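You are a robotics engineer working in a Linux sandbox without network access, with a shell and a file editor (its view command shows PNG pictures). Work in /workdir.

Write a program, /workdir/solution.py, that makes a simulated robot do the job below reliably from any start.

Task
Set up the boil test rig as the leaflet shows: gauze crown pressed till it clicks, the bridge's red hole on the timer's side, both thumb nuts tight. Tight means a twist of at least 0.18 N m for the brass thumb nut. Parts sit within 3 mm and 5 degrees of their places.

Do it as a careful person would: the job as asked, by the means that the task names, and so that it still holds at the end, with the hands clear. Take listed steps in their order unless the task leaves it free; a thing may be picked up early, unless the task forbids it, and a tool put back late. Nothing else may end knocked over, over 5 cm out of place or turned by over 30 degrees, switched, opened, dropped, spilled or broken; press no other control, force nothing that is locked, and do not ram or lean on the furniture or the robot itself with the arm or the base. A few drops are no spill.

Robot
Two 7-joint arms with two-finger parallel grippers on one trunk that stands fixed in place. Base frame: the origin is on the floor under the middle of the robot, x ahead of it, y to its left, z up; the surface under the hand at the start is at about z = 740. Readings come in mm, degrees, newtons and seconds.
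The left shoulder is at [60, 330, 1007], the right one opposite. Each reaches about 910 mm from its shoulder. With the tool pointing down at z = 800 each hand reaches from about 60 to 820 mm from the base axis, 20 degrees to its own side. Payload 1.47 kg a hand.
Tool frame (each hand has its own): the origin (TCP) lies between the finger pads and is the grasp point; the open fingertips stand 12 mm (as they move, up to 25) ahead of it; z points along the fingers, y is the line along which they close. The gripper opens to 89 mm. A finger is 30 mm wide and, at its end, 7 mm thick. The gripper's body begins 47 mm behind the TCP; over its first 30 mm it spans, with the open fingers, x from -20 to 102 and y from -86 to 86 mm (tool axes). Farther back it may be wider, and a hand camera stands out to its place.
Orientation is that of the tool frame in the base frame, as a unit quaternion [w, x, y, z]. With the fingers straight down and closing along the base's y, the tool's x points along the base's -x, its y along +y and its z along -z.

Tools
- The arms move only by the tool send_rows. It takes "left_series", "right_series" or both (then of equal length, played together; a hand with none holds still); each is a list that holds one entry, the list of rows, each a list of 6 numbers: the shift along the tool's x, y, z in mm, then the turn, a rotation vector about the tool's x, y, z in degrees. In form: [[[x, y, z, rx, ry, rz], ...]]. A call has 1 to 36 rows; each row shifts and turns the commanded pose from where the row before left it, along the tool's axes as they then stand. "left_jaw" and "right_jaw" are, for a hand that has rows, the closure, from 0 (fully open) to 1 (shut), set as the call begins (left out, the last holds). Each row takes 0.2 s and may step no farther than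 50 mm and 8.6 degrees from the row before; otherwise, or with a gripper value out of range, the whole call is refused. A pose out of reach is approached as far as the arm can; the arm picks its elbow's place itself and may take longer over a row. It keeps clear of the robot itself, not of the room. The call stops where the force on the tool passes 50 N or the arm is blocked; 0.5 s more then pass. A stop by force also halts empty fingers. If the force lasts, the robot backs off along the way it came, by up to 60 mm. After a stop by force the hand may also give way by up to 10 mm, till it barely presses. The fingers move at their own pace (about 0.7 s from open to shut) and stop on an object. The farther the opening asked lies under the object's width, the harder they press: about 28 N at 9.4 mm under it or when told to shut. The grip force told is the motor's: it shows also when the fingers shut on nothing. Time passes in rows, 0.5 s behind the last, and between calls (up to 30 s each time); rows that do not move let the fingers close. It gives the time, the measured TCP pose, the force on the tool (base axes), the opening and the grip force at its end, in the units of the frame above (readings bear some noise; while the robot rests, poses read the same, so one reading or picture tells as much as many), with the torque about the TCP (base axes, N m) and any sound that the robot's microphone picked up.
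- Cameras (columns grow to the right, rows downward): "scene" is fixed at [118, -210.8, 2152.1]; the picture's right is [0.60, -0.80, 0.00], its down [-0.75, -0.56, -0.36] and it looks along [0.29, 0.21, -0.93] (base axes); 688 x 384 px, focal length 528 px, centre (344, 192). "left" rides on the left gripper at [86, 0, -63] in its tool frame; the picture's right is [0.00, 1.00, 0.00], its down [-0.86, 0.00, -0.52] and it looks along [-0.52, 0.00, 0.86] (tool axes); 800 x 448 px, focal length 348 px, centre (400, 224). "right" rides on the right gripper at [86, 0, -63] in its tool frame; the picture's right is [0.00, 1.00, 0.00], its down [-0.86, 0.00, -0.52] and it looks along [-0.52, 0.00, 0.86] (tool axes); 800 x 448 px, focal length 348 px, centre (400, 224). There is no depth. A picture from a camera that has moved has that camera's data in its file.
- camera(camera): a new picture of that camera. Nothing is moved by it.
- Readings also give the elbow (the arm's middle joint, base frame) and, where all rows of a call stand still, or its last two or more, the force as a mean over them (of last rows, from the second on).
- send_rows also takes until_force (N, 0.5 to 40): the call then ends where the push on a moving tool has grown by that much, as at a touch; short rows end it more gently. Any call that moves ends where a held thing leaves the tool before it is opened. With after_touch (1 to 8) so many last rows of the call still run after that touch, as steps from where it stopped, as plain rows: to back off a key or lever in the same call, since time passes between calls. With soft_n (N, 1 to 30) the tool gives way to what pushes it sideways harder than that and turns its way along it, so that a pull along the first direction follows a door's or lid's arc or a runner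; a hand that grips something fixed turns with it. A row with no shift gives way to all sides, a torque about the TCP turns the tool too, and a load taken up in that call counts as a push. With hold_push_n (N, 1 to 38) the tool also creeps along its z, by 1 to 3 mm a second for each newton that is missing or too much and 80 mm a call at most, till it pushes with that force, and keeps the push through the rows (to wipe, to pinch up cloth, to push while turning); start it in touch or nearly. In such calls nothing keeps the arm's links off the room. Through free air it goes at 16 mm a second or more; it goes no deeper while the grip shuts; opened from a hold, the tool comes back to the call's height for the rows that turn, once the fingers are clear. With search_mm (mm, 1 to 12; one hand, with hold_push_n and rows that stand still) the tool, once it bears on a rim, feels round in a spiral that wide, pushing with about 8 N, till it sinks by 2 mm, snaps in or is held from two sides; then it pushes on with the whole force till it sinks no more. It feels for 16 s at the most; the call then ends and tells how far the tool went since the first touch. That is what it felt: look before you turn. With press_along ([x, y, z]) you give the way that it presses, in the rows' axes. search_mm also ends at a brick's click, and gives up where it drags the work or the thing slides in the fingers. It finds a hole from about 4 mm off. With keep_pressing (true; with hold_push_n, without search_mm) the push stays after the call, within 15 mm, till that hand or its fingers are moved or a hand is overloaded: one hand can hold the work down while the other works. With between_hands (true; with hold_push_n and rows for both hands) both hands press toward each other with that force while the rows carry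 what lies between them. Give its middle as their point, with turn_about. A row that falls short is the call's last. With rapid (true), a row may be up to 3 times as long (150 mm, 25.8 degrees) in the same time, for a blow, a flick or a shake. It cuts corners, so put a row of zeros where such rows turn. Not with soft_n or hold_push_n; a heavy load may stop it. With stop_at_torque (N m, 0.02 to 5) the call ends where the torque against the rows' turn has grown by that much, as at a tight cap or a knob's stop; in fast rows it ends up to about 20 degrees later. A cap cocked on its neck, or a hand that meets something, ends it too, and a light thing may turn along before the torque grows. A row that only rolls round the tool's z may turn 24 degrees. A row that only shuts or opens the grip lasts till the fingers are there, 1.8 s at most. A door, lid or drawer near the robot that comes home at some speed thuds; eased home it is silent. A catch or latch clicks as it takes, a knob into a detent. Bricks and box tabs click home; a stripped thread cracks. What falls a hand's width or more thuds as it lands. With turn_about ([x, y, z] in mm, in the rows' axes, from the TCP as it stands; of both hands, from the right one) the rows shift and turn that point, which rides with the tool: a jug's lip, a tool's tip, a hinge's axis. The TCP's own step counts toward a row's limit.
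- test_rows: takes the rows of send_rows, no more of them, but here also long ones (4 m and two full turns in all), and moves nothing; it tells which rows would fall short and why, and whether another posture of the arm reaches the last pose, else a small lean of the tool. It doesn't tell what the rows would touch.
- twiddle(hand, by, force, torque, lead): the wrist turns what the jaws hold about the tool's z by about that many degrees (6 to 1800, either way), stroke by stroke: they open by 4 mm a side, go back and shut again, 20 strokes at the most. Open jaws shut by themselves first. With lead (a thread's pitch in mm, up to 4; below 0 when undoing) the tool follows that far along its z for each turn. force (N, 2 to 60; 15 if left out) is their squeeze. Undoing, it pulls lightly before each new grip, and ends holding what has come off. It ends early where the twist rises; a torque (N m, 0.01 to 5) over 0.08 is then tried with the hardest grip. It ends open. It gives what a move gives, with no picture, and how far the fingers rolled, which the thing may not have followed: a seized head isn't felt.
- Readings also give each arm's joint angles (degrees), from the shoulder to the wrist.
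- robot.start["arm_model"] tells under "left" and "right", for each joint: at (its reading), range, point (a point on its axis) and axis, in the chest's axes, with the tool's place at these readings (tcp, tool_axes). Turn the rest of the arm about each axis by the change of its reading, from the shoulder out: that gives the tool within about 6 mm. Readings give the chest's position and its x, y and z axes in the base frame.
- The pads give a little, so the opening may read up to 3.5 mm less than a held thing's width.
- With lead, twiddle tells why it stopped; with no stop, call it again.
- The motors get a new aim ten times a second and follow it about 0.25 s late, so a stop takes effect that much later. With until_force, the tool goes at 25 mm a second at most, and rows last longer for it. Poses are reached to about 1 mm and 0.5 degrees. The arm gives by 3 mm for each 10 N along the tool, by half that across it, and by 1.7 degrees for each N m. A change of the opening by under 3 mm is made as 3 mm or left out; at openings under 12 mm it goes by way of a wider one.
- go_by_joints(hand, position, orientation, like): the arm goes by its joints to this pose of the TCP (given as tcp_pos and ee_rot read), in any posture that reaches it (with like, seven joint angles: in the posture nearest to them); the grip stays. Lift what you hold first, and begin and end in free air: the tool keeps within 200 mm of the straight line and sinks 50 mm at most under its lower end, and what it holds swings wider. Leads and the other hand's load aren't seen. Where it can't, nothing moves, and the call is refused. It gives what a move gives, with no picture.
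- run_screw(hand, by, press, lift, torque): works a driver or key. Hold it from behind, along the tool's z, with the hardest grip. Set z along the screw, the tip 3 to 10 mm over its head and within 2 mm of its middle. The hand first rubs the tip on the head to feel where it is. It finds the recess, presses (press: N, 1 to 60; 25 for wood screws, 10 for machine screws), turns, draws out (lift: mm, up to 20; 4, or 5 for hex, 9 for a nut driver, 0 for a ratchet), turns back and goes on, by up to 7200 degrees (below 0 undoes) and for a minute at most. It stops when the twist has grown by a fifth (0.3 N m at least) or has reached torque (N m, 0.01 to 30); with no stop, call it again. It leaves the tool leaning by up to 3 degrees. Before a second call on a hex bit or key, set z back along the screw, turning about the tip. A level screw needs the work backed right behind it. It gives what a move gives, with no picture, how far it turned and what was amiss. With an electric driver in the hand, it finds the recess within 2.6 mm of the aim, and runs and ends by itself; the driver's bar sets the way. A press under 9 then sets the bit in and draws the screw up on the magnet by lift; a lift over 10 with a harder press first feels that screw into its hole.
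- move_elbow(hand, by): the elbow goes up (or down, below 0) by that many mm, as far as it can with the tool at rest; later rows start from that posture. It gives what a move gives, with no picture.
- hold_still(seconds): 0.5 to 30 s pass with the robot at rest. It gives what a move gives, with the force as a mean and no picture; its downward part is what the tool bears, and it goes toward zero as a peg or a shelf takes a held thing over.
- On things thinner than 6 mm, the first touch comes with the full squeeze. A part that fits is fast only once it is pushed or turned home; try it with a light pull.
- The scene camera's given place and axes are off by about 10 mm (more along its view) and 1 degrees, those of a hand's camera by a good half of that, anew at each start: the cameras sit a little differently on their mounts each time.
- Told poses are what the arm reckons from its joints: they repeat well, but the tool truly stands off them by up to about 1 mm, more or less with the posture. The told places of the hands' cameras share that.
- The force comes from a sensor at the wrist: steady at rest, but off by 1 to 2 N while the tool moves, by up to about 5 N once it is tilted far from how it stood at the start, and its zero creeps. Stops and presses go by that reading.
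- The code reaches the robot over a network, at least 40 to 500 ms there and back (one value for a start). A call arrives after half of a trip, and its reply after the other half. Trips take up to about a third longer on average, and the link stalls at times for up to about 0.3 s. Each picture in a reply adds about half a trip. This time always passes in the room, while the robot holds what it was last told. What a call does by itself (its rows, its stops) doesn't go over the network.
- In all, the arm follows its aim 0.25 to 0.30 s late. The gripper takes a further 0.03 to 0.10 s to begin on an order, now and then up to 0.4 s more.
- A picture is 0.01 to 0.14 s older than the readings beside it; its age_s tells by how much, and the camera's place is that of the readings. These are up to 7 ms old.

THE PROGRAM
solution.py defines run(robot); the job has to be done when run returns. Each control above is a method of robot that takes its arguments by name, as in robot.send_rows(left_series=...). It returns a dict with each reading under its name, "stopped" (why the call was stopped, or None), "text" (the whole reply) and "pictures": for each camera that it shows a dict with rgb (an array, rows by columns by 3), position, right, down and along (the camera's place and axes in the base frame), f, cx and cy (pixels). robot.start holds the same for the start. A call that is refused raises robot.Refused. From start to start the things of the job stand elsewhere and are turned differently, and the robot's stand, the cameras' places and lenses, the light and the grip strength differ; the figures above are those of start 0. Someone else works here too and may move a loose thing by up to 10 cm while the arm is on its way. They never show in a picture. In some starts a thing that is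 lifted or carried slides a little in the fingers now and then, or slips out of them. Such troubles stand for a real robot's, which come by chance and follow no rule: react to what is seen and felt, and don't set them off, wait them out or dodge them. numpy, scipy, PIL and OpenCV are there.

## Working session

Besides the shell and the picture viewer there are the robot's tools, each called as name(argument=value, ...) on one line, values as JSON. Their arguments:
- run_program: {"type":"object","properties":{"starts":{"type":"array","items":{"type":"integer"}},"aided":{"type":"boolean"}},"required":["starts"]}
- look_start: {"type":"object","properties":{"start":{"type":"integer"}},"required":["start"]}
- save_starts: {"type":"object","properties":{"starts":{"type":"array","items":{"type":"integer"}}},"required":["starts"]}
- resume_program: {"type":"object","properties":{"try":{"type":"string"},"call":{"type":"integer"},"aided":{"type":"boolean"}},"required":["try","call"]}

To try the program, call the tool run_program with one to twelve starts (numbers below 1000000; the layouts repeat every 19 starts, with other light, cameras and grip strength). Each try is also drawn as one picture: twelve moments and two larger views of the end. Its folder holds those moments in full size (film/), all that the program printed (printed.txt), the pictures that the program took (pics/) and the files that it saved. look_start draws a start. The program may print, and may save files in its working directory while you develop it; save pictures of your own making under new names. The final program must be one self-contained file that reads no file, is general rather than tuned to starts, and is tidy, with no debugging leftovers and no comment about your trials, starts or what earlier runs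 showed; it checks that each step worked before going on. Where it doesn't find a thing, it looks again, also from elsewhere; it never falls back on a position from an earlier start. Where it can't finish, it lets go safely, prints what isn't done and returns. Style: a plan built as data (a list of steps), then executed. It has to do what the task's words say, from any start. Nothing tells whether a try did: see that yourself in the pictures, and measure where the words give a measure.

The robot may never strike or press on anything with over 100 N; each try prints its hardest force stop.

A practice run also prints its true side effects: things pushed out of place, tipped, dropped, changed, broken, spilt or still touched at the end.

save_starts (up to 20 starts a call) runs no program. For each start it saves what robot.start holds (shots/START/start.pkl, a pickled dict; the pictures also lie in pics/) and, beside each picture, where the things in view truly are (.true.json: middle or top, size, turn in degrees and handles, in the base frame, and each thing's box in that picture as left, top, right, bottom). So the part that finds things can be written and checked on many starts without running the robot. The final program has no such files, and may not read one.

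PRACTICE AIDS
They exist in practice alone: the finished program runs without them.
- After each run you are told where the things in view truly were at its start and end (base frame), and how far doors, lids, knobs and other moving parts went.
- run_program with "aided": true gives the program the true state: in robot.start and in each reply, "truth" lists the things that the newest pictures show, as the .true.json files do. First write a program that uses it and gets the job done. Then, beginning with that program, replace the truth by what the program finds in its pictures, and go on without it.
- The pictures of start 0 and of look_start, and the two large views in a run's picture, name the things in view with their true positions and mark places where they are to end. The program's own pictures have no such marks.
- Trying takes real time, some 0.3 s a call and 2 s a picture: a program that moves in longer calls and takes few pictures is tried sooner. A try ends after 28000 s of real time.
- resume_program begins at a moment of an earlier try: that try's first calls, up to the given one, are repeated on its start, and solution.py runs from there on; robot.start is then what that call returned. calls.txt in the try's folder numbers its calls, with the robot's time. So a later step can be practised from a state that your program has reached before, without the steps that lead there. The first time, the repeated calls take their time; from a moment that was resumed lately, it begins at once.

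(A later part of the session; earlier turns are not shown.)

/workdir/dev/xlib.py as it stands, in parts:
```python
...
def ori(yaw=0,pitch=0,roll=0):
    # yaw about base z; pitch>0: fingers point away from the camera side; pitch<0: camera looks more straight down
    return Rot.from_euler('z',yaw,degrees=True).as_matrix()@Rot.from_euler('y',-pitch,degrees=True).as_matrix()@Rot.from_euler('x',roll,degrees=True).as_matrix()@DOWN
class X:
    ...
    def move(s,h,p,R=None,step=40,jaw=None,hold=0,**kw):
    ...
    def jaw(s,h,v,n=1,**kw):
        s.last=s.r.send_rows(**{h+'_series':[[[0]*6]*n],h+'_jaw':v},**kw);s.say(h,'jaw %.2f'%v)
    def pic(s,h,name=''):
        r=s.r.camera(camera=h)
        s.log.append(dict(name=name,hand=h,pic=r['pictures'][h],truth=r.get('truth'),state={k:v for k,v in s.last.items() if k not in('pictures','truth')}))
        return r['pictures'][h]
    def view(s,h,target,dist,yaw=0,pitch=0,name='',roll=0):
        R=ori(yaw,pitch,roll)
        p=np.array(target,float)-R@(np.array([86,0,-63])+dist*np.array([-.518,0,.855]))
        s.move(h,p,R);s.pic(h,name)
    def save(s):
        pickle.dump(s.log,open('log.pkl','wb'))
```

```bash
cd /workdir; ls runs; cut -c1-260 runs/003_start0/printed.txt | sed -E 's/ F \[[^]]*\] T \[[^]]*\] w [0-9. ]*/ /' | head -50
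```

```text
002_start0
003_start0
/workdir/runs/003_start0 True 2
mm 0.04017233848571777
mv [ 400.  400. 1050.] err [-0.2  0.3 -0.2] [-0.1  0.   0. ] 1.6 left [399.8, 400.3, 1049.8] [0.0, 0.0, 1.0, -0.001] J [73.1, -60.3, -51.1, 123.9, -43.3, 100.1, -147.9] None []
mv [ 400.  400. 1050.] err [-0.1 -0.2 -0.2] [0.1 0.  0. ] 2.5 left [399.9, 399.8, 1049.8] [0.0, 0.0, 1.0, 0.001] J [73.2, -60.2, -51.1, 124.0, -43.4, 100.0, -147.8] None []
mv [ 400.  400. 1050.] err [ 0.  -0.2  1. ] [ 0.  -0.1  0. ] 3.4 left [400.0, 399.8, 1051.0] [0.001, 0.0, 1.0, 0.0] J [73.2, -60.2, -51.0, 123.8, -43.3, 100.1, -147.9] None []
mv [ 400.  400. 1050.] err [ 0.1 -0.4 -0.1] [ 0.  -0.1  0. ] 4.9 left [400.1, 399.6, 1049.9] [0.001, 0.0, 1.0, 0.0] J [73.1, -60.2, -51.1, 123.9, -43.4, 100.0, -147.8] None []
mv [ 400.  401. 1050.] err [ 0.3  0.3 -0.3] [0. 0. 0.] 5.8 left [400.3, 401.3, 1049.7] [0.0, 0.0, 1.0, 0.0] J [73.1, -60.2, -51.2, 123.9, -43.4, 100.1, -148.0] None []
mv [ 400.  401. 1050.] err [ 0.3  0.2 -0.3] [ 0.  -0.1  0. ] 6.7 left [400.3, 401.2, 1049.7] [0.001, 0.0, 1.0, 0.0] J [73.1, -60.2, -51.2, 123.9, -43.4, 100.1, -148.0] None []
mv [595.6  50.  953.5] err [-0.5  0.   1.6] [ 0.   0.1 -0.1] 9.9 right [595.1, 50.0, 955.1] [-0.001, 0.001, 1.0, 0.0] J [34.5, 40.3, 1.5, 61.6, -1.0, 78.2, -144.1] None []
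mv [647.4  50.  868. ] err [ 0.3 -0.3 -1.2] [-0.1  0.2 -0.1] 11.6 right [647.7, 49.7, 866.8] [-0.002, 0.001, 1.0, -0.001] J [32.0, 56.7, 1.9, 47.7, -1.6, 75.9, -146.5] None []
mv [630.6  84.4 919.3] err [-0.6  0.5 -0.1] [ 0.2 -0.6  0.3] 14.6 right [630.0, 84.9, 919.2] [0.004, 0.38, 0.925, 0.004] J [37.2, 60.0, -3.6, 33.4, 2.9, 86.0, -100.1] None []
mv [665.   98.7 919.3] err [-32.5 -13.6  -0.7] [-0.1 -0.6 41.6] 16.1 right [632.5, 85.1, 918.6] [0.004, 0.41, 0.912, 0.003] J [36.6, 67.9, -3.2, 19.0, 2.7, 92.6, -96.1] None []
mv [699.4  84.4 919.3] err [-65.5  -1.1  -2. ] [-0.4 -0.4 82.5] 17.3 right [633.9, 83.3, 917.3] [0.004, 0.442, 0.897, 0.002] J [36.5, 66.9, -3.5, 21.1, 3.0, 91.7, -92.3] None []
mv [713.7  50.  919.3] err [-78.7  31.9  -1.9] [ -0.6  -0.3 123.5] 18.5 right [635.0, 81.9, 917.4] [0.004, 0.473, 0.881, 0.002] J [36.5, 66.7, -3.9, 21.5, 3.2, 91.5, -88.5] None []
mv [765.2  50.  893. ] err [-129.6   30.9   24.5] [ 20.8 -12.  121.3] 19.6 right [635.6, 80.9, 917.5] [0.004, 0.48, 0.877, 0.002] J [36.4, 66.6, -3.9, 21.6, 3.3, 91.5, -87.6] None []
mv [665.   41.3 926.3] err [-0.7 -0.3 -0. ] [ 0.2  0.  -0.2] 21.8 right [664.3, 41.0, 926.3] [-0.124, 0.697, 0.695, 0.124] J [24.9, 44.9, 2.3, 62.5, 18.3, 64.6, -70.2] None []
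mv [686.8  42.1 924.9] err [-16.4  -1.3  -0.6] [ -3.1  -2.  -48.5] 23.8 right [670.4, 40.8, 924.3] [-0.158, 0.554, 0.811, 0.099] J [22.6, 68.7, 7.8, 19.6, 14.3, 91.2, -85.6] None []
mv [541.5  94.9 918.1] err [-1.4 -0.9  0.6] [-0.2 -0.1  0.3] 26.6 right [540.1, 94.0, 918.7] [0.172, 0.168, 0.97, -0.031] J [45.4, 29.7, 2.1, 87.9, -23.6, 56.5, -101.2] None []
mv [ 500. -100. 1000.] err [ 0.9 -1.1 -0.5] [ 0.2 -0.1  0.2] 28.9 right [500.9, -101.1, 999.5] [0.001, -0.002, 1.0, 0.002] J [23.1, 4.0, 4.4, 107.0, -0.2, 68.9, -152.7] None []
mv [ 465.6 -173.   889.4] err [-0.5  0.8 -0.2] [ 0.1  0.1 -0.2] 30.4 right [465.1, -172.2, 889.2] [-0.001, 0.002, 1.0, 0.001] J [19.6, -0.7, 1.7, 131.4, 0.1, 49.4, -158.6] None []
mv [ 488.5 -201.9  885.4] err [ 0.2 -0.4 -0.1] [-0.1  0.3 -0.2] 33.4 right [488.7, -202.3, 885.3] [-0.179, 0.562, 0.799, 0.122] J [11.1, 6.5, -5.3, 124.5, 29.0, 59.3, -121.2] None []
mv [ 488.7 -202.3  945.3] err [-0.4 -0.1  0.2] [-0.3 -0.3  0.2] 36.4 right [488.3, -202.4, 945.5] [0.003, -0.002, 1.0, -0.003] J [16.0, -3.1, 0.7, 124.2, -0.4, 58.7, -163.4] None []
mv [ 435.6 -296.   864.4] err [0.2 0.7 0. ] [0.2 0.1 0.2] 37.9 right [435.8, -295.3, 864.5] [-0.001, -0.002, 1.0, 0.002] J [10.9, -8.6, -5.7, 144.7, -0.9, 43.9, -174.4] None []
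mv [ 458.5 -324.9  860.4] err [ 0.1 -0.7 -0.1] [ 0.1 -0.  -0.6] 41.0 right [458.6, -325.6, 860.3] [-0.177, 0.564, 0.797, 0.126] J [2.8, 4.7, -13.2, 130.5, 26.2, 60.8, -136.0] None []
mv [ 458.6 -325.6  920.3] err [-0.7  0.9 -0.8] [-0.2  0.1  0.3] 44.0 right [457.9, -324.7, 919.5] [-0.001, -0.003, 1.0, -0.002] J [25.4, -11.1, -23.7, 136.0, -5.7, 54.5, -175.0] None []
mv [467.6 -57.  864.4] err [0.8 0.6 1.5] [ 0.  -0.3 -0.1] 46.1 right [468.4, -56.4, 866.0] [0.003, 0.001, 1.0, 0.0] J [39.5, 11.3, -5.8, 120.8, 1.3, 47.8, -146.9] None []
mv [490.5 -85.9 860.4] err [-0.  -1.5 -0.7] [ 0.3  0.2 -0. ] 49.0 right [490.5, -87.4, 859.7] [-0.18, 0.56, 0.799, 0.125] J [28.8, 13.6, -9.0, 120.8, 35.8, 51.8, -114.0] None []
mv [490.5 -87.4 919.7] err [-0.2  1.1  0.3] [-0.2  0.1  0. ] 52.0 right [490.3, -86.3, 920.0] [-0.001, 0.0, 1.0, -0.002] J [33.0, 7.6, -3.5, 115.8, 0.4, 56.8, -150.8] None []
mv [ 500. -250. 1000.] err [-0.4 -0.7  0.4] [ 0.1 -0.1  0. ] 53.8 right [499.6, -250.7, 1000.4] [0.001, 0.0, 1.0, 0.001] J [22.6, -5.7, -11.9, 117.7, -1.2, 67.8, -168.8] None []
mv [ 518.4 -240.   980.4] err [-0.3  0.7 -0.5] [-0.1  0.  -0. ] 55.4 right [518.1, -239.3, 979.9] [0.216, 0.0, 0.976, -0.001] J [25.7, -16.3, -12.8, 140.0, -16.8, 32.5, -155.0] None []
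mv [ 571.2 -224.8 1008. ] err [ 0.3 -0.6 -0.7] [ 0.3 -0.  -0. ] 58.1 right [571.5, -225.4, 1007.3] [-0.001, 0.5, 0.866, 0.002] J [22.0, 9.0, -11.4, 99.5, 2.0, 71.7, -109.9] None []
mv [ 650.  -301.  1005.6] err [-0.2  0.4  1.8] [-0.3 -0.   0.2] 60.1 right [649.8, -300.6, 1007.4] [-0.121, 0.696, 0.698, 0.121] J [7.1, 24.5, -15.6, 80.3, 26.4, 80.0, -103.1] None []
mv [ 657.3 -265.4  938.3] err [ 0.6  0.2 -0.2] [-0.1 -0.1  0.1] 62.9 right [657.9, -265.2, 938.1] [0.085, 0.257, 0.962, -0.023] J [19.7, 21.2, -13.4, 97.1, -1.7, 54.2, -141.7] None []
mv [ 400. -400. 1050.] err [-1.5  0.8 -0.9] [ 0.1 -0.1 -0.1] 65.6 right [398.5, -399.2, 1049.1] [0.001, 0.001, 1.0, 0.001] J [29.8, -32.0, -32.0, 127.8, -16.4, 80.4, -175.2] None []
mv [595.6  50.  953.5] err [ 0.  -0.1 -1.2] [0.1 0.5 0.1] 68.5 left [595.6, 49.9, 952.3] [-0.004, -0.001, 1.0, 0.001] J [162.8, -48.7, -108.9, 79.7, -45.5, 83.3, -127.5] None []
mv [647.4  50.  868. ] err [ 0.   0.6 -1. ] [ 0.  -0.1  0. ] 70.2 left [647.4, 50.6, 867.0] [0.001, 0.0, 1.0, 0.0] J [169.1, -59.7, -115.7, 71.7, -52.6, 78.6, -130.0] None []
mv [630.6  15.6 919.3] err [-0.6 -0.3  1.1] [-0.  -0.3 -0.1] 72.5 left [630.0, 15.3, 920.4] [0.002, -0.382, 0.924, -0.001] J [175.2, -54.6, -117.7, 67.1, -46.9, 82.7, -84.7] None []
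mv [665.    1.3 919.3] err [-20.8   7.7   0. ] [ -0.5   0.  -26.2] 74.1 left [644.2, 9.0, 919.3] [-0.003, -0.528, 0.849, -0.003] J [175.2, -73.1, -89.7, 57.9, -75.3, 98.7, -61.9] None []
mv [699.4  15.6 919.3] err [-52.2  -3.9  -0.2] [ -0.5  -0.2 -68.7] 75.2 left [647.2, 11.7, 919.1] [-0.003, -0.547, 0.837, -0.003] J [175.4, -72.9, -90.2, 57.2, -75.2, 98.7, -60.0] None []
mv [713.7  50.  919.3] err [-61.9 -34.2   0.3] [  -0.3   -0.4 -105.8] 76.6 left [651.8, 15.8, 919.6] [-0.002, -0.603, 0.798, -0.003] J [175.6, -74.0, -88.4, 56.1, -77.2, 99.9, -52.8] None []
mv [665.   58.7 926.3] err [ 0.2  0.6 -0. ] [-0.  -0.3  0.1] 78.6 left [665.2, 59.3, 926.3] [0.121, 0.697, -0.696, 0.125] J [154.8, -81.4, -80.1, 73.9, -71.8, 86.1, -38.9] None []
mv [686.8  57.9 924.9] err [-12.5   0.7   0.3] [ 2.2 -1.6 35.5] 80.9 left [674.3, 58.6, 925.2] [-0.175, -0.458, 0.868, -0.085] J [175.9, -74.8, -94.4, 36.6, -54.7, 100.1, -87.5] None []
mv [541.5   5.1 918.1] err [-0.3 -0.7 -0.1] [-0.1 -0.4  0.1] 83.4 left [541.2, 4.4, 918.0] [0.174, -0.172, 0.969, 0.029] J [158.2, -56.7, -92.5, 102.6, -77.9, 84.1, -79.9] None []
mv [ 500.  200. 1000.] err [0.9 0.5 0.6] [-0.5  0.  -0.1] 85.6 left [500.9, 200.5, 1000.6] [0.0, 0.001, 1.0, -0.004] J [122.4, -64.5, -68.6, 109.7, -58.2, 99.2, -120.4] None []
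mv [460.3 130.  835.6] err [-0.9  1.2  0. ] [ 0.4  0.2 -0.1] 87.4 left [459.4, 131.2, 835.6] [0.129, 0.001, 0.992, 0.003] J [123.6, -68.0, -84.7, 136.9, -86.1, 75.6, -97.2] None []
mv [490.5 158.9 855.4] err [ 0.5  0.4 -0.3] [0.  0.3 0.1] 90.4 left [491.0, 159.3, 855.1] [-0.179, -0.561, 0.799, -0.123] J [116.2, -78.4, -87.3, 121.5, -57.8, 71.6, -56.2] None []
mv [491.  159.3 915.1] err [-0.3 -0.7  0. ] [0.1 0.  0. ] 93.4 left [490.7, 158.6, 915.1] [0.0, 0.0, 1.0, 0.001] J [127.2, -70.9, -76.2, 117.4, -66.8, 92.8, -112.4] None []
mv [399.3 334.  835.6] err [-0.4  0.6 -0.7] [-0.1 -0.3 -0.1] 95.4 left [398.9, 334.6, 834.9] [0.133, 0.001, 0.991, -0.001] J [73.4, -87.8, -77.3, 159.4, -89.6, 83.1, -126.3] None []
mv [429.5 362.9 855.4] err [ 0.2  0.3 -0.1] [-0.  -0.   0.3] 98.4 left [429.7, 363.2, 855.3] [-0.177, -0.562, 0.798, -0.125] J [82.6, -84.8, -81.7, 130.2, -56.4, 87.0, -76.4] None []
mv [429.7 363.2 915.3] err [ 0.5 -0.4 -0.1] [ 0.2  0.1 -0.3] 101.5 left [430.2, 362.8, 915.2] [-0.001, 0.003, 1.0, 0.002] J [89.9, -82.7, -66.0, 134.7, -67.6, 101.6, -132.0] None []
```

```bash
cd /workdir; cat > dev/sheet.py <<'E'
import pickle,sys,cv2,numpy as np
def sheet(log,idx,out,box=(250,124,550,324),sc=2,cols=3):
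    ims=[]
    for i in idx:
        im=log[i]['pic']['rgb'][box[1]:box[3],box[0]:box[2],::-1][::-1,::-1]
        im=cv2.resize(im,None,fx=sc,fy=sc,interpolation=cv2.INTER_CUBIC)
        cv2.putText(im,f"{i} {log[i]['name']}",(3,14),0,.5,(0,255,255),1);ims.append(im)
    while len(ims)%cols: ims.append(ims[0]*0)
    cv2.imwrite(out,np.vstack([np.hstack(ims[i:i+cols]) for i in range(0,len(ims),cols)]))
E
python3 -c "
import sys;sys.path.insert(0,'dev')
from sheet import *
log=pickle.load(open('runs/003_start0/log.pkl','rb'))
print([(i,l['name']) for i,l in enumerate(log)])
sheet(log,range(29,41),'/tmp/a.png',box=(310,144,490,304),sc=2.2,cols=4)
sheet(log,range(10,16),'/tmp/b.png',box=(290,124,510,324),sc=2.2,cols=3)
print(sorted({t['name'] for l in log for t in l['truth']}))
"
```

```text
[(0, 'plate'), (1, 'plate'), (2, 'plate'), (3, 'plate'), (4, 'plate'), (5, 'plate'), (6, 'plate'), (7, 'plate'), (8, 'plate'), (9, 'plate'), (10, 'pot'), (11, 'pot'), (12, 'lid'), (13, 'lid'), (14, 'timer'), (15, 'timer'), (16, 'posts'), (17, 'posts'), (18, 'therm'), (19, 'therm'), (20, 'plate'), (21, 'plate'), (22, 'plate'), (23, 'plate'), (24, 'plate'), (25, 'plate'), (26, 'plate'), (27, 'plate'), (28, 'plate'), (29, 'nut'), (30, 'nut'), (31, 'cup'), (32, 'cup'), (33, 'pad'), (34, 'pad'), (35, 'wick'), (36, 'wick'), (37, 'crown'), (38, 'crown'), (39, 'stand'), (40, 'stand')]
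['black felt wick', 'blue burner cup', 'blue dial thermometer', 'brass thumb nut', 'cream heat pad', 'gauze crown', 'half windscreen', 'red dial thermometer', 'square post', 'tall mesh pot stand', 'tapered test pot', 'thermometer bridge', 'vented test pot lid', 'yellow timer']
```

View /tmp/a.png

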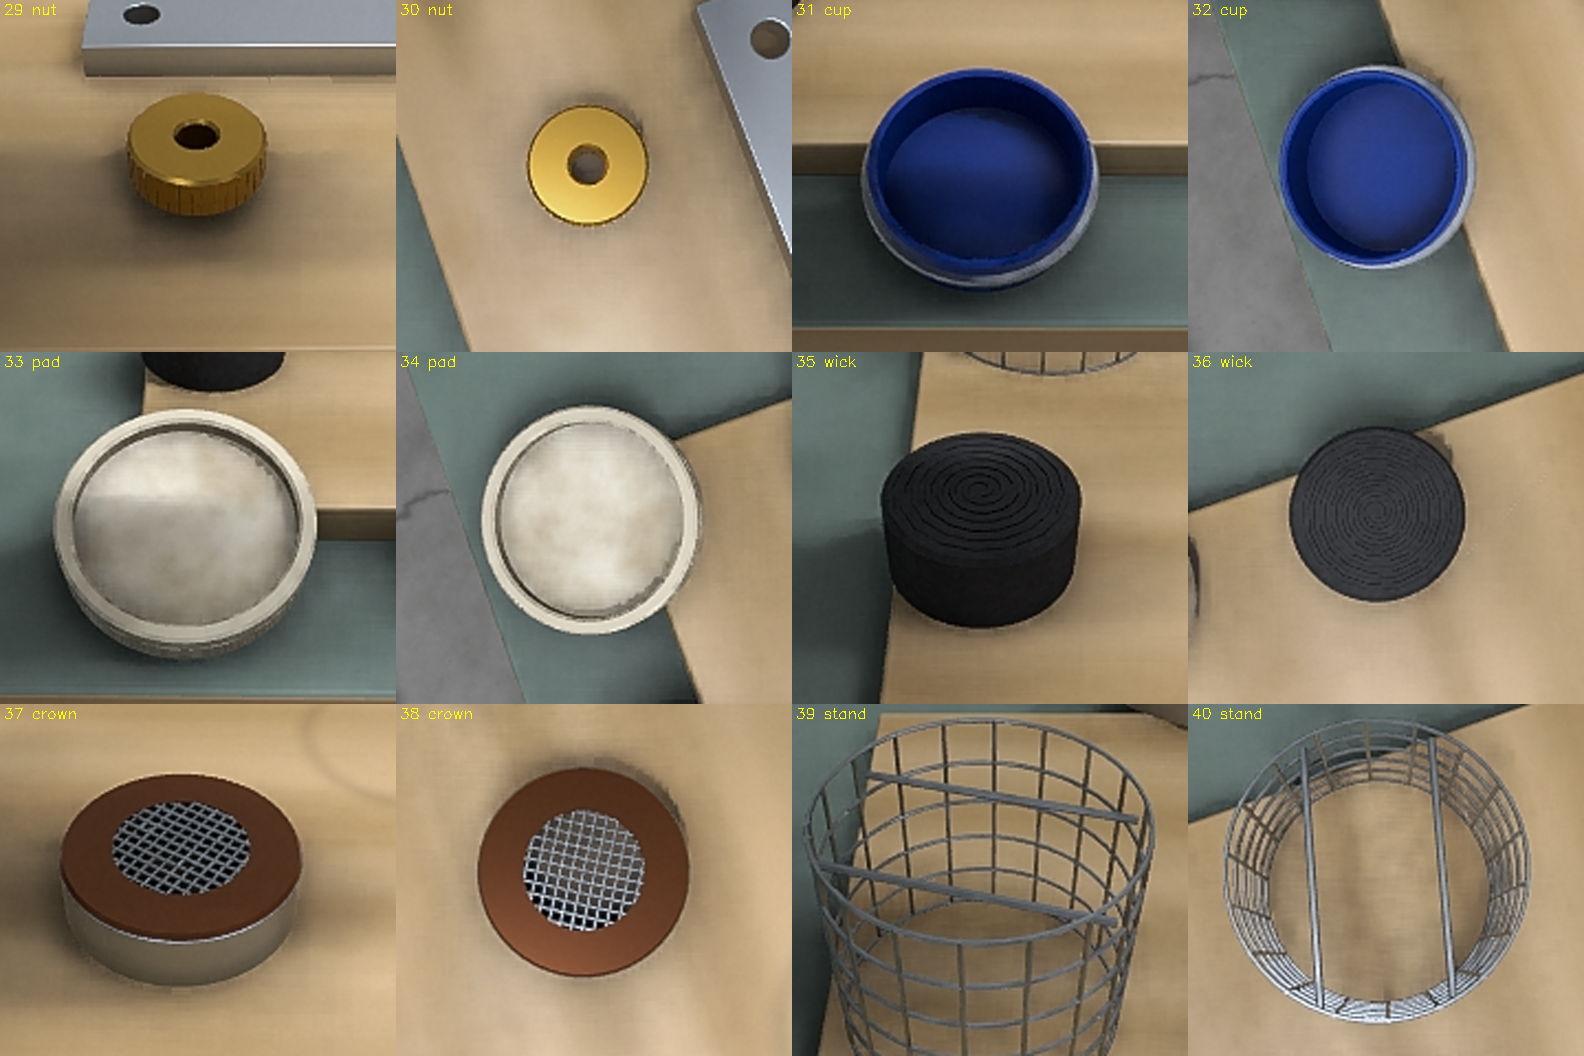

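View /tmp/b.png

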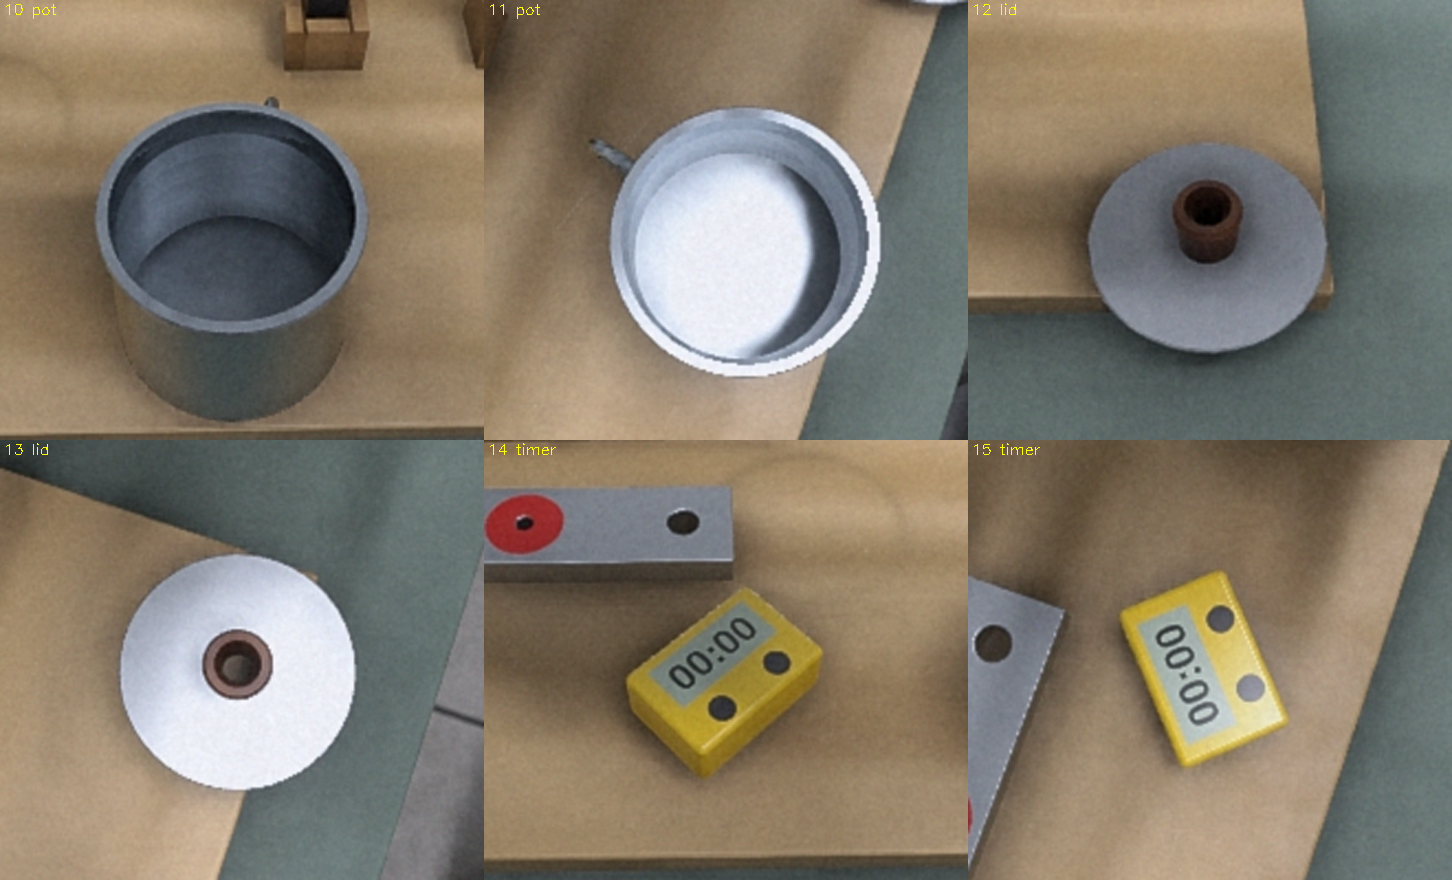

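```bash
cd /workdir; python3 -c "
import sys;sys.path.insert(0,'dev')
from sheet import *
log=pickle.load(open('runs/003_start0/log.pkl','rb'))
sheet(log,[16,17,18,19],'/tmp/a.png',box=(200,20,600,340),sc=2,cols=2)
"
```

```text
(no output)
```

View /tmp/a.png

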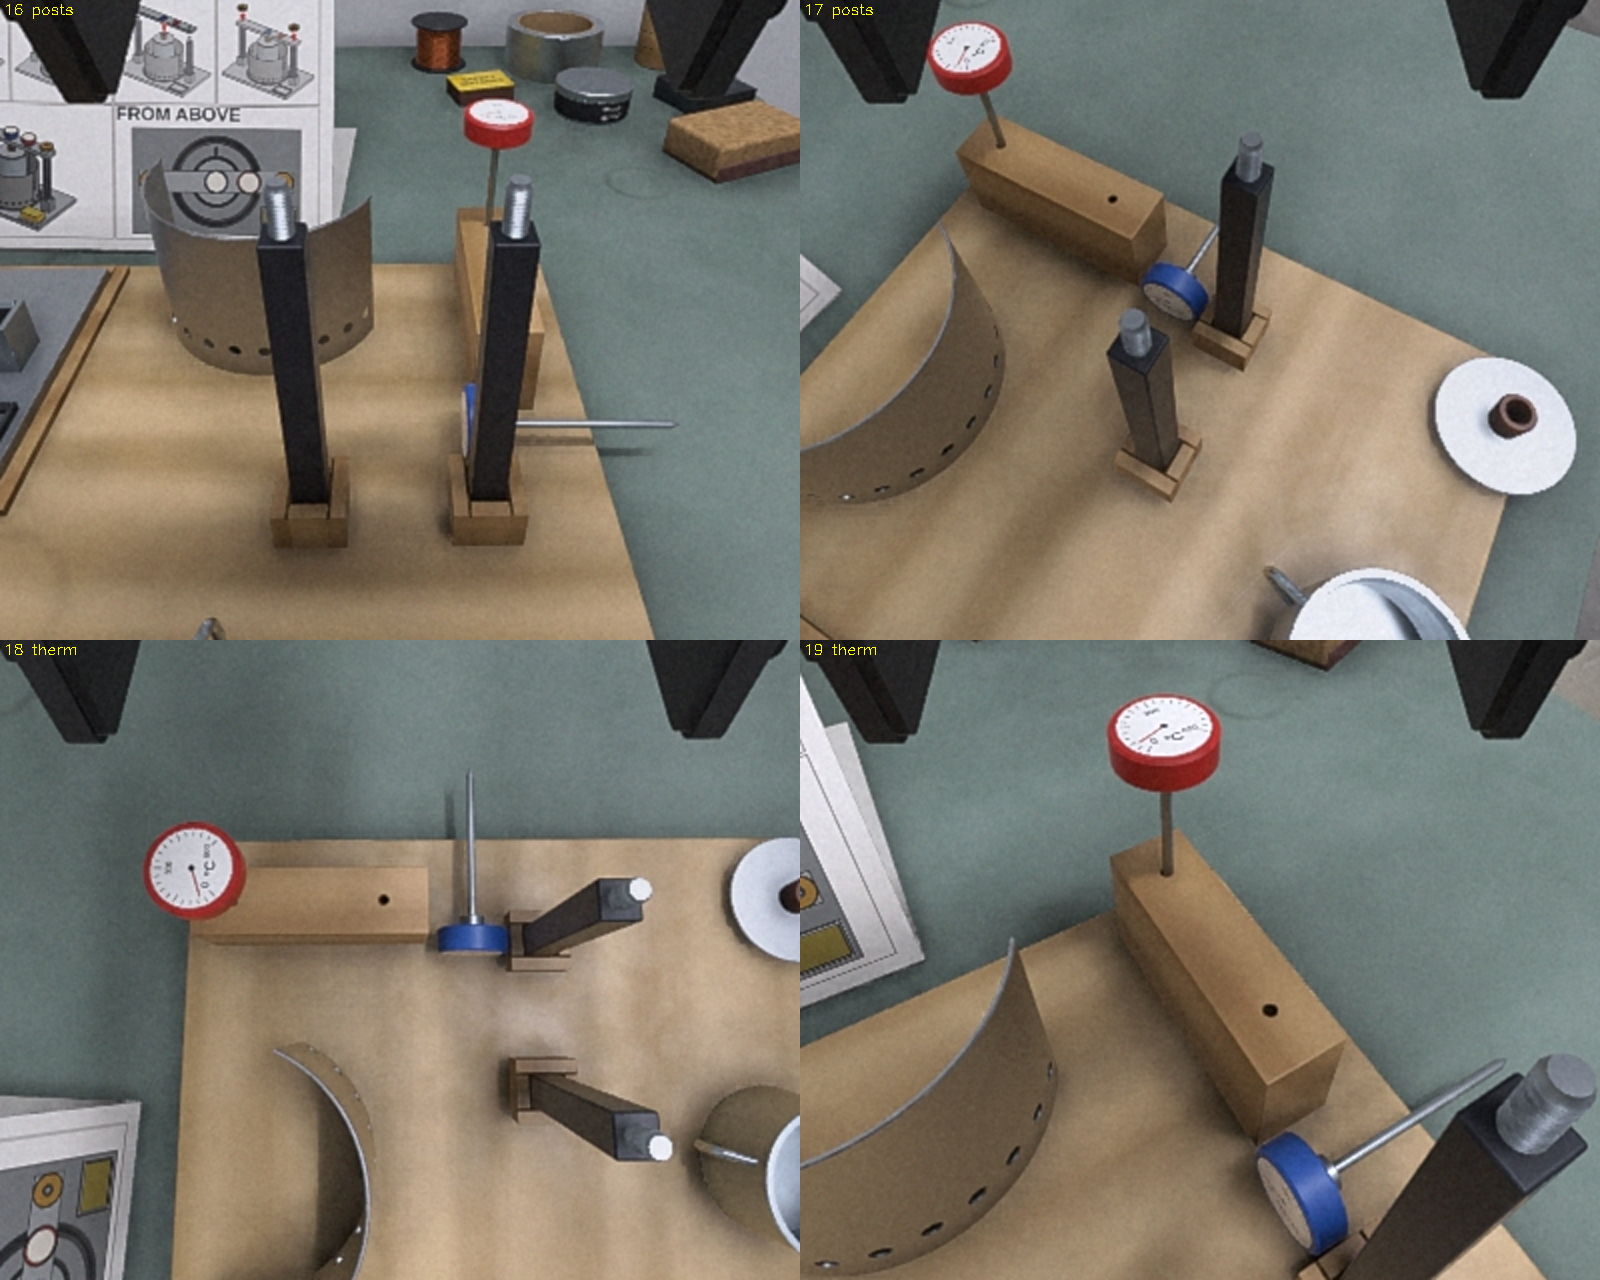

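```bash
cd /workdir; cat > dev/ba.py <<'E'
import pickle,sys,cv2,numpy as np,itertools
from scipy.spatial.transform import Rotation as Rot
from scipy.optimize import least_squares
def cam0(p):
    R=np.array([p['right'],p['down'],p['along']]).T
    u,_,v=np.linalg.svd(R);return np.array(p['position'],float),u@v
def matches(log,idx):
    sift=cv2.SIFT_create(contrastThreshold=0.02);F={}
    for i in idx:
        g=cv2.cvtColor(log[i]['pic']['rgb'],cv2.COLOR_RGB2GRAY);k,d=sift.detectAndCompute(g,None)
        F[i]=(np.array([a.pt for a in k]),d)
    M=[];bf=cv2.BFMatcher()
    for i,j in itertools.combinations(idx,2):
        if np.linalg.norm(log[i]['pic']['position']-log[j]['pic']['position'])<25: continue
        m=[a for a,b in bf.knnMatch(F[i][1],F[j][1],k=2) if a.distance<0.7*b.distance]
        for a in m:
            if np.linalg.norm(F[i][0][a.queryIdx]-F[j][0][a.trainIdx])>3: M.append((i,j,*F[i][0][a.queryIdx],*F[j][0][a.trainIdx]))
    return np.array(M)
def solve(log,idx,M,intr=False,perview=False):
    I=M[:,0].astype(int);J=M[:,1].astype(int)
    P0=np.array([cam0(l['pic'])[0] for l in log]);R0=np.array([cam0(l['pic'])[1] for l in log])
    H=np.array([l['hand']=='right' for l in log]).astype(int);n=len(log)
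    def res(x,sel):
        c=x[:20].reshape(2,10)[H]
        P=P0+np.einsum('nij,nj->ni',R0,c[:,:3]);R=R0@Rot.from_rotvec(np.radians(c[:,3:6])).as_matrix()
        if perview: P=P+x[20:].reshape(n,3)
        def ray(I,uv):
            a=(uv+.25-np.array([400,224])-c[I,8:10])/(348.1+c[I,6:7]);a=a*(1+c[I,7:8]*.01*(a*a).sum(1,keepdims=True))
            d=np.einsum('nij,nj->ni',R[I],np.c_[a,np.ones(len(a))]);return d
        a=ray(I[sel],M[sel,2:4]);b=ray(J[sel],M[sel,4:6]);t=P[J[sel]]-P[I[sel]]
        e=(np.cross(a,b)*t).sum(1);ga=np.cross(b,t);gb=np.cross(t,a)
        ga=np.einsum('nij,ni->nj',R[I[sel]],ga)[:,:2];gb=np.einsum('nij,ni->nj',R[J[sel]],gb)[:,:2]
        r=348*e/np.sqrt((ga*ga).sum(1)+(gb*gb).sum(1))
        w=np.tile([.02]*6+([.01]*4 if intr else [100]*4),2)
        return np.r_[r,x[:20]*w,x[20:]*1.0]
    x=np.zeros(20+(3*n if perview else 0));sel=np.ones(len(M),bool)
    for th,fs in((15,3),(3,.7),(1.5,.3)):
        sel=np.abs(res(x,np.ones(len(M),bool))[:len(M)])<th
        x=least_squares(res,x,args=(sel,),loss='soft_l1',f_scale=fs).x
    r=res(x,sel)[:sel.sum()]
    print('n',sel.sum(),len(M),'med',np.median(abs(r)));print(np.round(x[:20].reshape(2,10),2))
    return x
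if __name__=='__main__':
    log=pickle.load(open(sys.argv[1],'rb'));idx=range(len(log))
    M=matches(log,idx)
    solve(log,idx,M);solve(log,idx,M,True);x=solve(log,idx,M,True,True);print(np.round(x[20:].reshape(-1,3),1).T)
E
time python3 dev/ba.py runs/003_start0/log.pkl
```

```text
n 12728 40693 med 0.2555289607829938
[[ -1.67  -1.47  -3.58   0.4   -0.14  -0.05  -0.     0.04  -0.     0.  ]
 [  0.54   1.31 -11.1   -0.2   -0.62   0.61   0.    -0.    -0.    -0.  ]]
n 12745 40693 med 0.2423379535573376
[[ -1.5   -1.37  -4.33   0.26  -0.05  -0.08   0.8    0.06   0.8    1.05]
 [  0.38   1.21 -11.9   -0.13  -0.69   0.6    0.75   0.03  -0.71  -0.62]]
n 12750 40693 med 0.1603500917942877
[[-1.67 -0.8  -5.04  0.3   0.08 -0.12  1.42 -0.22  1.88  1.38]
 [ 0.55  2.26 -9.15  0.06 -0.55  0.57 -1.77  0.16  0.23 -0.62]]
[[ 0.  -0.2 -0.1 -0.1 -0.  -0.   0.3  0.1  0.4  0.2  0.1 -0.1  0.6 -0.4
  -0.6 -0.1  2.   0.1 -0.1  0.4  0.5  0.5 -0.1 -0.  -0.2 -0.1 -0.3  0.2
  -0.2  0.2 -0.1 -0.1 -0.1 -0.7  0.2 -0.7  0.2 -0.9  0.9 -0.7  0.2]
 [ 0.  -0.1  0.4  0.3  0.3  0.4  0.5  0.7  0.4  0.3 -0.6 -0.4 -0.2  1.
  -0.1 -0.1 -0.1 -0.6 -0.5 -0.3  0.7  0.2  0.4 -0.  -0.2 -0.1 -0.4  0.4
   0.5  0.2 -0.1 -0.4 -1.2 -0.3 -0.5 -0.  -0.4 -0.6  0.4 -0.2  0.2]
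 [ 0.5  0.6  0.2  0.2  0.1  0.2  0.2  0.2 -0.1  0.1 -0.2 -0.6 -1.9 -0.2
   0.6 -0.3 -0.6 -0.1 -0.3  0.2 -0.3 -0.5 -0.   0.  -0.1 -0.3 -0.2 -0.2
   0.1  0.3  0.1  1.7 -0.4  1.9 -0.4  1.5 -0.4  0.4  0.   0.7 -0.4]]
real	1m12.223s
user	1m38.297s
sys	0m1.178s
```

```bash
cd /workdir; sed -i 's/^DOWN=/_f=open("log.txt","w")\ndef print(*a): _f.write(" ".join(map(str,a))+"\\n");_f.flush()\nDOWN=/' dev/xlib.py
cat > dev/t.py <<'E'
def tip(w):
    s=(35.465-(88.9-w)/2)/55;return 12+55*np.sqrt(1-s*s)-42.04
def run(robot):
    x=X(robot);t0=time.time()
    L,Rr='left','right'
    for v in (.1,.2,.3,.4,.5,.6,.7,.8,.9,.95,1,.95,.9,.8,.5,.48,.46,.4,0): x.jaw(L,v)
    HOME={L:([420,300,1020],ori(30)),Rr:([420,-300,1020],ori(-30))}
    for h in HOME:x.move(h,*HOME[h])
    def show(h,name,d):
        o=Rr if h==L else L;s=1 if h==L else -1
        x.move(h,[480,s*60,950],ori(s*90,-90))
        c=np.array([480,s*(60-d),950])
        x.view(o,c,200,-s*60,-20,name);x.view(o,c,175,-s*90,20,name)
        x.move(o,*HOME[o])
    def grab(h,name,c,ztip,w,yaw,d=25,opn=0):
        R=ori(yaw)
        x.move(h,[c[0],c[1],max(900,ztip+70)],R,jaw=opn)
        p=np.array([c[0],c[1],ztip+tip(w)])
        x.move(h,p+[0,0,15],R);x.move(h,p,R);x.jaw(h,1);x.pic(h,name+' in')
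        x.move(h,[c[0],c[1],max(950,ztip+120)],R);x.pic(h,name+' up')
        show(h,name,d)
        x.move(h,[c[0],c[1],max(950,ztip+120)],R);x.move(h,p+[0,0,15],R);x.move(h,p+[0,0,1],R);x.jaw(h,opn);x.move(h,[c[0],c[1],max(900,ztip+70)],R)
        x.move(h,*HOME[h])
    # gripper shape
    x.move(L,[480,0,900],ori(90,-90))
    for v in (0,.5,1):
        x.jaw(L,v);x.view(Rr,[480,30,900],290,-45,-31,'grip%.1f'%v)
    x.move(Rr,*HOME[Rr])
    x.move(L,[480,0,900],Rot.from_euler('y',-90,degrees=True).as_matrix()@ori(90,-90))
    x.view(Rr,[480,60,900],330,-45,-31,'gripside')
    x.move(Rr,*HOME[Rr]);x.move(L,*HOME[L],jaw=0)
    grab(L,'pad',[483,185],757,58,90)
    grab(L,'cup',[483,273],760,52,90)
    grab(L,'crown',[599,169],760,53,0)
    grab(L,'stand',[598,328],795,73,13,40)
    grab(Rr,'lid',[471,-334],764,16,0,30)
    grab(Rr,'pot',[471,-191],790,62,0,40)
    grab(Rr,'therm',[721,-340],856,34,0,60)
    grab(Rr,'post',[580,-255],870,14,0,80,opn=.5)
    x.save();print('real',time.time()-t0)
E
cat dev/xlib.py dev/t.py > solution.py
```

```text
(no output)
```

run_program(starts=[2], aided=true)

```text
start 2: the program ran to its end; ended at 292 s after 189 calls; force stops 0; side effects: none; picture: runs/004_start2/film.png
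truly, at the start (base frame, mm): cream heat pad middle [483.0, 185.0, 758.0], turned -90.0 degrees; blue burner cup middle [483.0, 273.0, 760.0], turned -90.0 degrees; black felt wick middle [447.0, 392.0, 758.0], turned 130.0 degrees; tall mesh pot stand middle [598.0, 328.0, 784.0], turned -77.0 degrees; tapered test pot middle [471.0, -191.0, 781.0], turned -76.0 degrees; vented test pot lid middle [471.0, -334.0, 764.0], turned -112.0 degrees; half windscreen middle [793.0, 304.0, 789.0], turned 48.0 degrees; half windscreen middle [708.0, -210.0, 794.0], turned 17.0 degrees; square post middle [580.0, -255.0, 831.0], turned -90.0 degrees; square post middle [580.0, -325.0, 831.0], turned -90.0 degrees; thermometer bridge middle [535.0, 0.0, 757.0], turned -90.0 degrees; blue dial thermometer middle [669.0, -301.0, 769.0], turned -86.0 degrees; red dial thermometer middle [721.0, -340.0, 810.0], turned -90.0 degrees; yellow timer middle [632.0, -374.0, 761.0], turned 2.0 degrees; gauze crown middle [599.0, 169.0, 760.0], turned 1.0 degrees; brass thumb nut middle [424.0, 72.0, 750.0], turned 51.0 degrees
truly, at the end (base frame, mm): cream heat pad middle [483.0, 184.0, 758.0], turned -90.0 degrees; blue burner cup middle [482.0, 273.0, 760.0], turned -90.0 degrees; black felt wick middle [447.0, 392.0, 758.0], turned 130.0 degrees; tall mesh pot stand middle [597.0, 329.0, 784.0], turned -78.0 degrees; tapered test pot middle [472.0, -190.0, 781.0], turned -77.0 degrees; vented test pot lid middle [472.0, -334.0, 764.0], turned -111.0 degrees; half windscreen middle [793.0, 304.0, 789.0], turned 48.0 degrees; half windscreen middle [708.0, -210.0, 794.0], turned 17.0 degrees; square post middle [580.0, -255.0, 831.0], turned -90.0 degrees; square post middle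 [580.0, -325.0, 831.0], turned -90.0 degrees; thermometer bridge middle [535.0, 0.0, 757.0], turned -90.0 degrees; blue dial thermometer middle [669.0, -304.0, 769.0], turned -87.0 degrees; red dial thermometer middle [721.0, -340.0, 810.0], turned -90.0 degrees; yellow timer middle [632.0, -374.0, 761.0], turned 2.0 degrees; gauze crown middle [598.0, 170.0, 760.0], turned 1.0 degrees; brass thumb nut middle [424.0, 72.0, 750.0], turned 51.0 degrees
```

```bash
cd /workdir; grep ^jaw runs/004_start2/log.txt | sed -E 's/ \[[^]]*\]//g' | tr '\n' ';' | sed 's/ F T / /g; s/ J None//g'; grep -v "None \[\]" runs/004_start2/log.txt | cut -c1-400 | head; python3 -c "
import sys;sys.path.insert(0,'dev')
from sheet import *
log=pickle.load(open('runs/004_start2/log.pkl','rb'))
sheet(log,range(4),'/tmp/a.png',box=(0,0,800,448),sc=1,cols=2)
sheet(log,[i for i in range(4,len(log)) if i%4>=2],'/tmp/b.png',box=(290,124,510,324),sc=1.8,cols=4)
"
```

```text
jaw 0.10 1.1 left w 80.0 0.1;jaw 0.20 2.4 left w 70.8 0.1;jaw 0.30 3.6 left w 61.9 0.1;jaw 0.40 4.8 left w 52.7 0.0;jaw 0.50 6.1 left w 44.1 0.1;jaw 0.60 7.3 left w 35.9 0.1;jaw 0.70 8.5 left w 26.9 0.0;jaw 0.80 9.8 left w 18.1 0.1;jaw 0.90 11.0 left w 8.0 0.0;jaw 0.95 12.5 left w 4.4 0.2;jaw 1.00 13.8 left w 0.0 22.8;jaw 0.95 15.0 left w 4.0 0.0;jaw 0.90 16.2 left w 8.0 0.0;jaw 0.80 17.4 left w 18.1 0.0;jaw 0.50 18.9 left w 44.7 0.0;jaw 0.48 19.9 left w 44.7 0.1;jaw 0.46 21.5 left w 48.1 0.0;jaw 0.40 22.7 left w 52.7 0.0;jaw 0.00 24.1 left w 88.8 0.1;jaw 0.00 34.0 left w 88.8 0.1;jaw 0.50 37.5 left w 44.1 0.1;jaw 1.00 41.2 left w 0.0 22.3;jaw 1.00 63.9 left w 58.0 27.5;jaw 0.00 82.1 left w 88.8 0.1;jaw 1.00 93.2 left w 52.7 28.1;jaw 0.00 111.7 left w 88.8 0.0;jaw 1.00 124.3 left w 53.1 27.6;jaw 0.00 144.1 left w 88.8 0.0;jaw 1.00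 154.1 left w 73.3 28.5;jaw 0.00 173.3 left w 88.8 0.0;jaw 1.00 182.5 right w 17.2 27.5;jaw 0.00 203.2 right w 88.8 0.1;jaw 1.00 212.4 right w 62.4 28.0;jaw 0.00 231.9 right w 88.8 0.0;jaw 1.00 242.1 right w 34.0 28.0;jaw 0.00 260.0 right w 88.4 0.1;jaw 1.00 269.0 right w 14.1 28.0;jaw 0.50 288.4 right w 44.1 0.1;real 257.58267736434937
```

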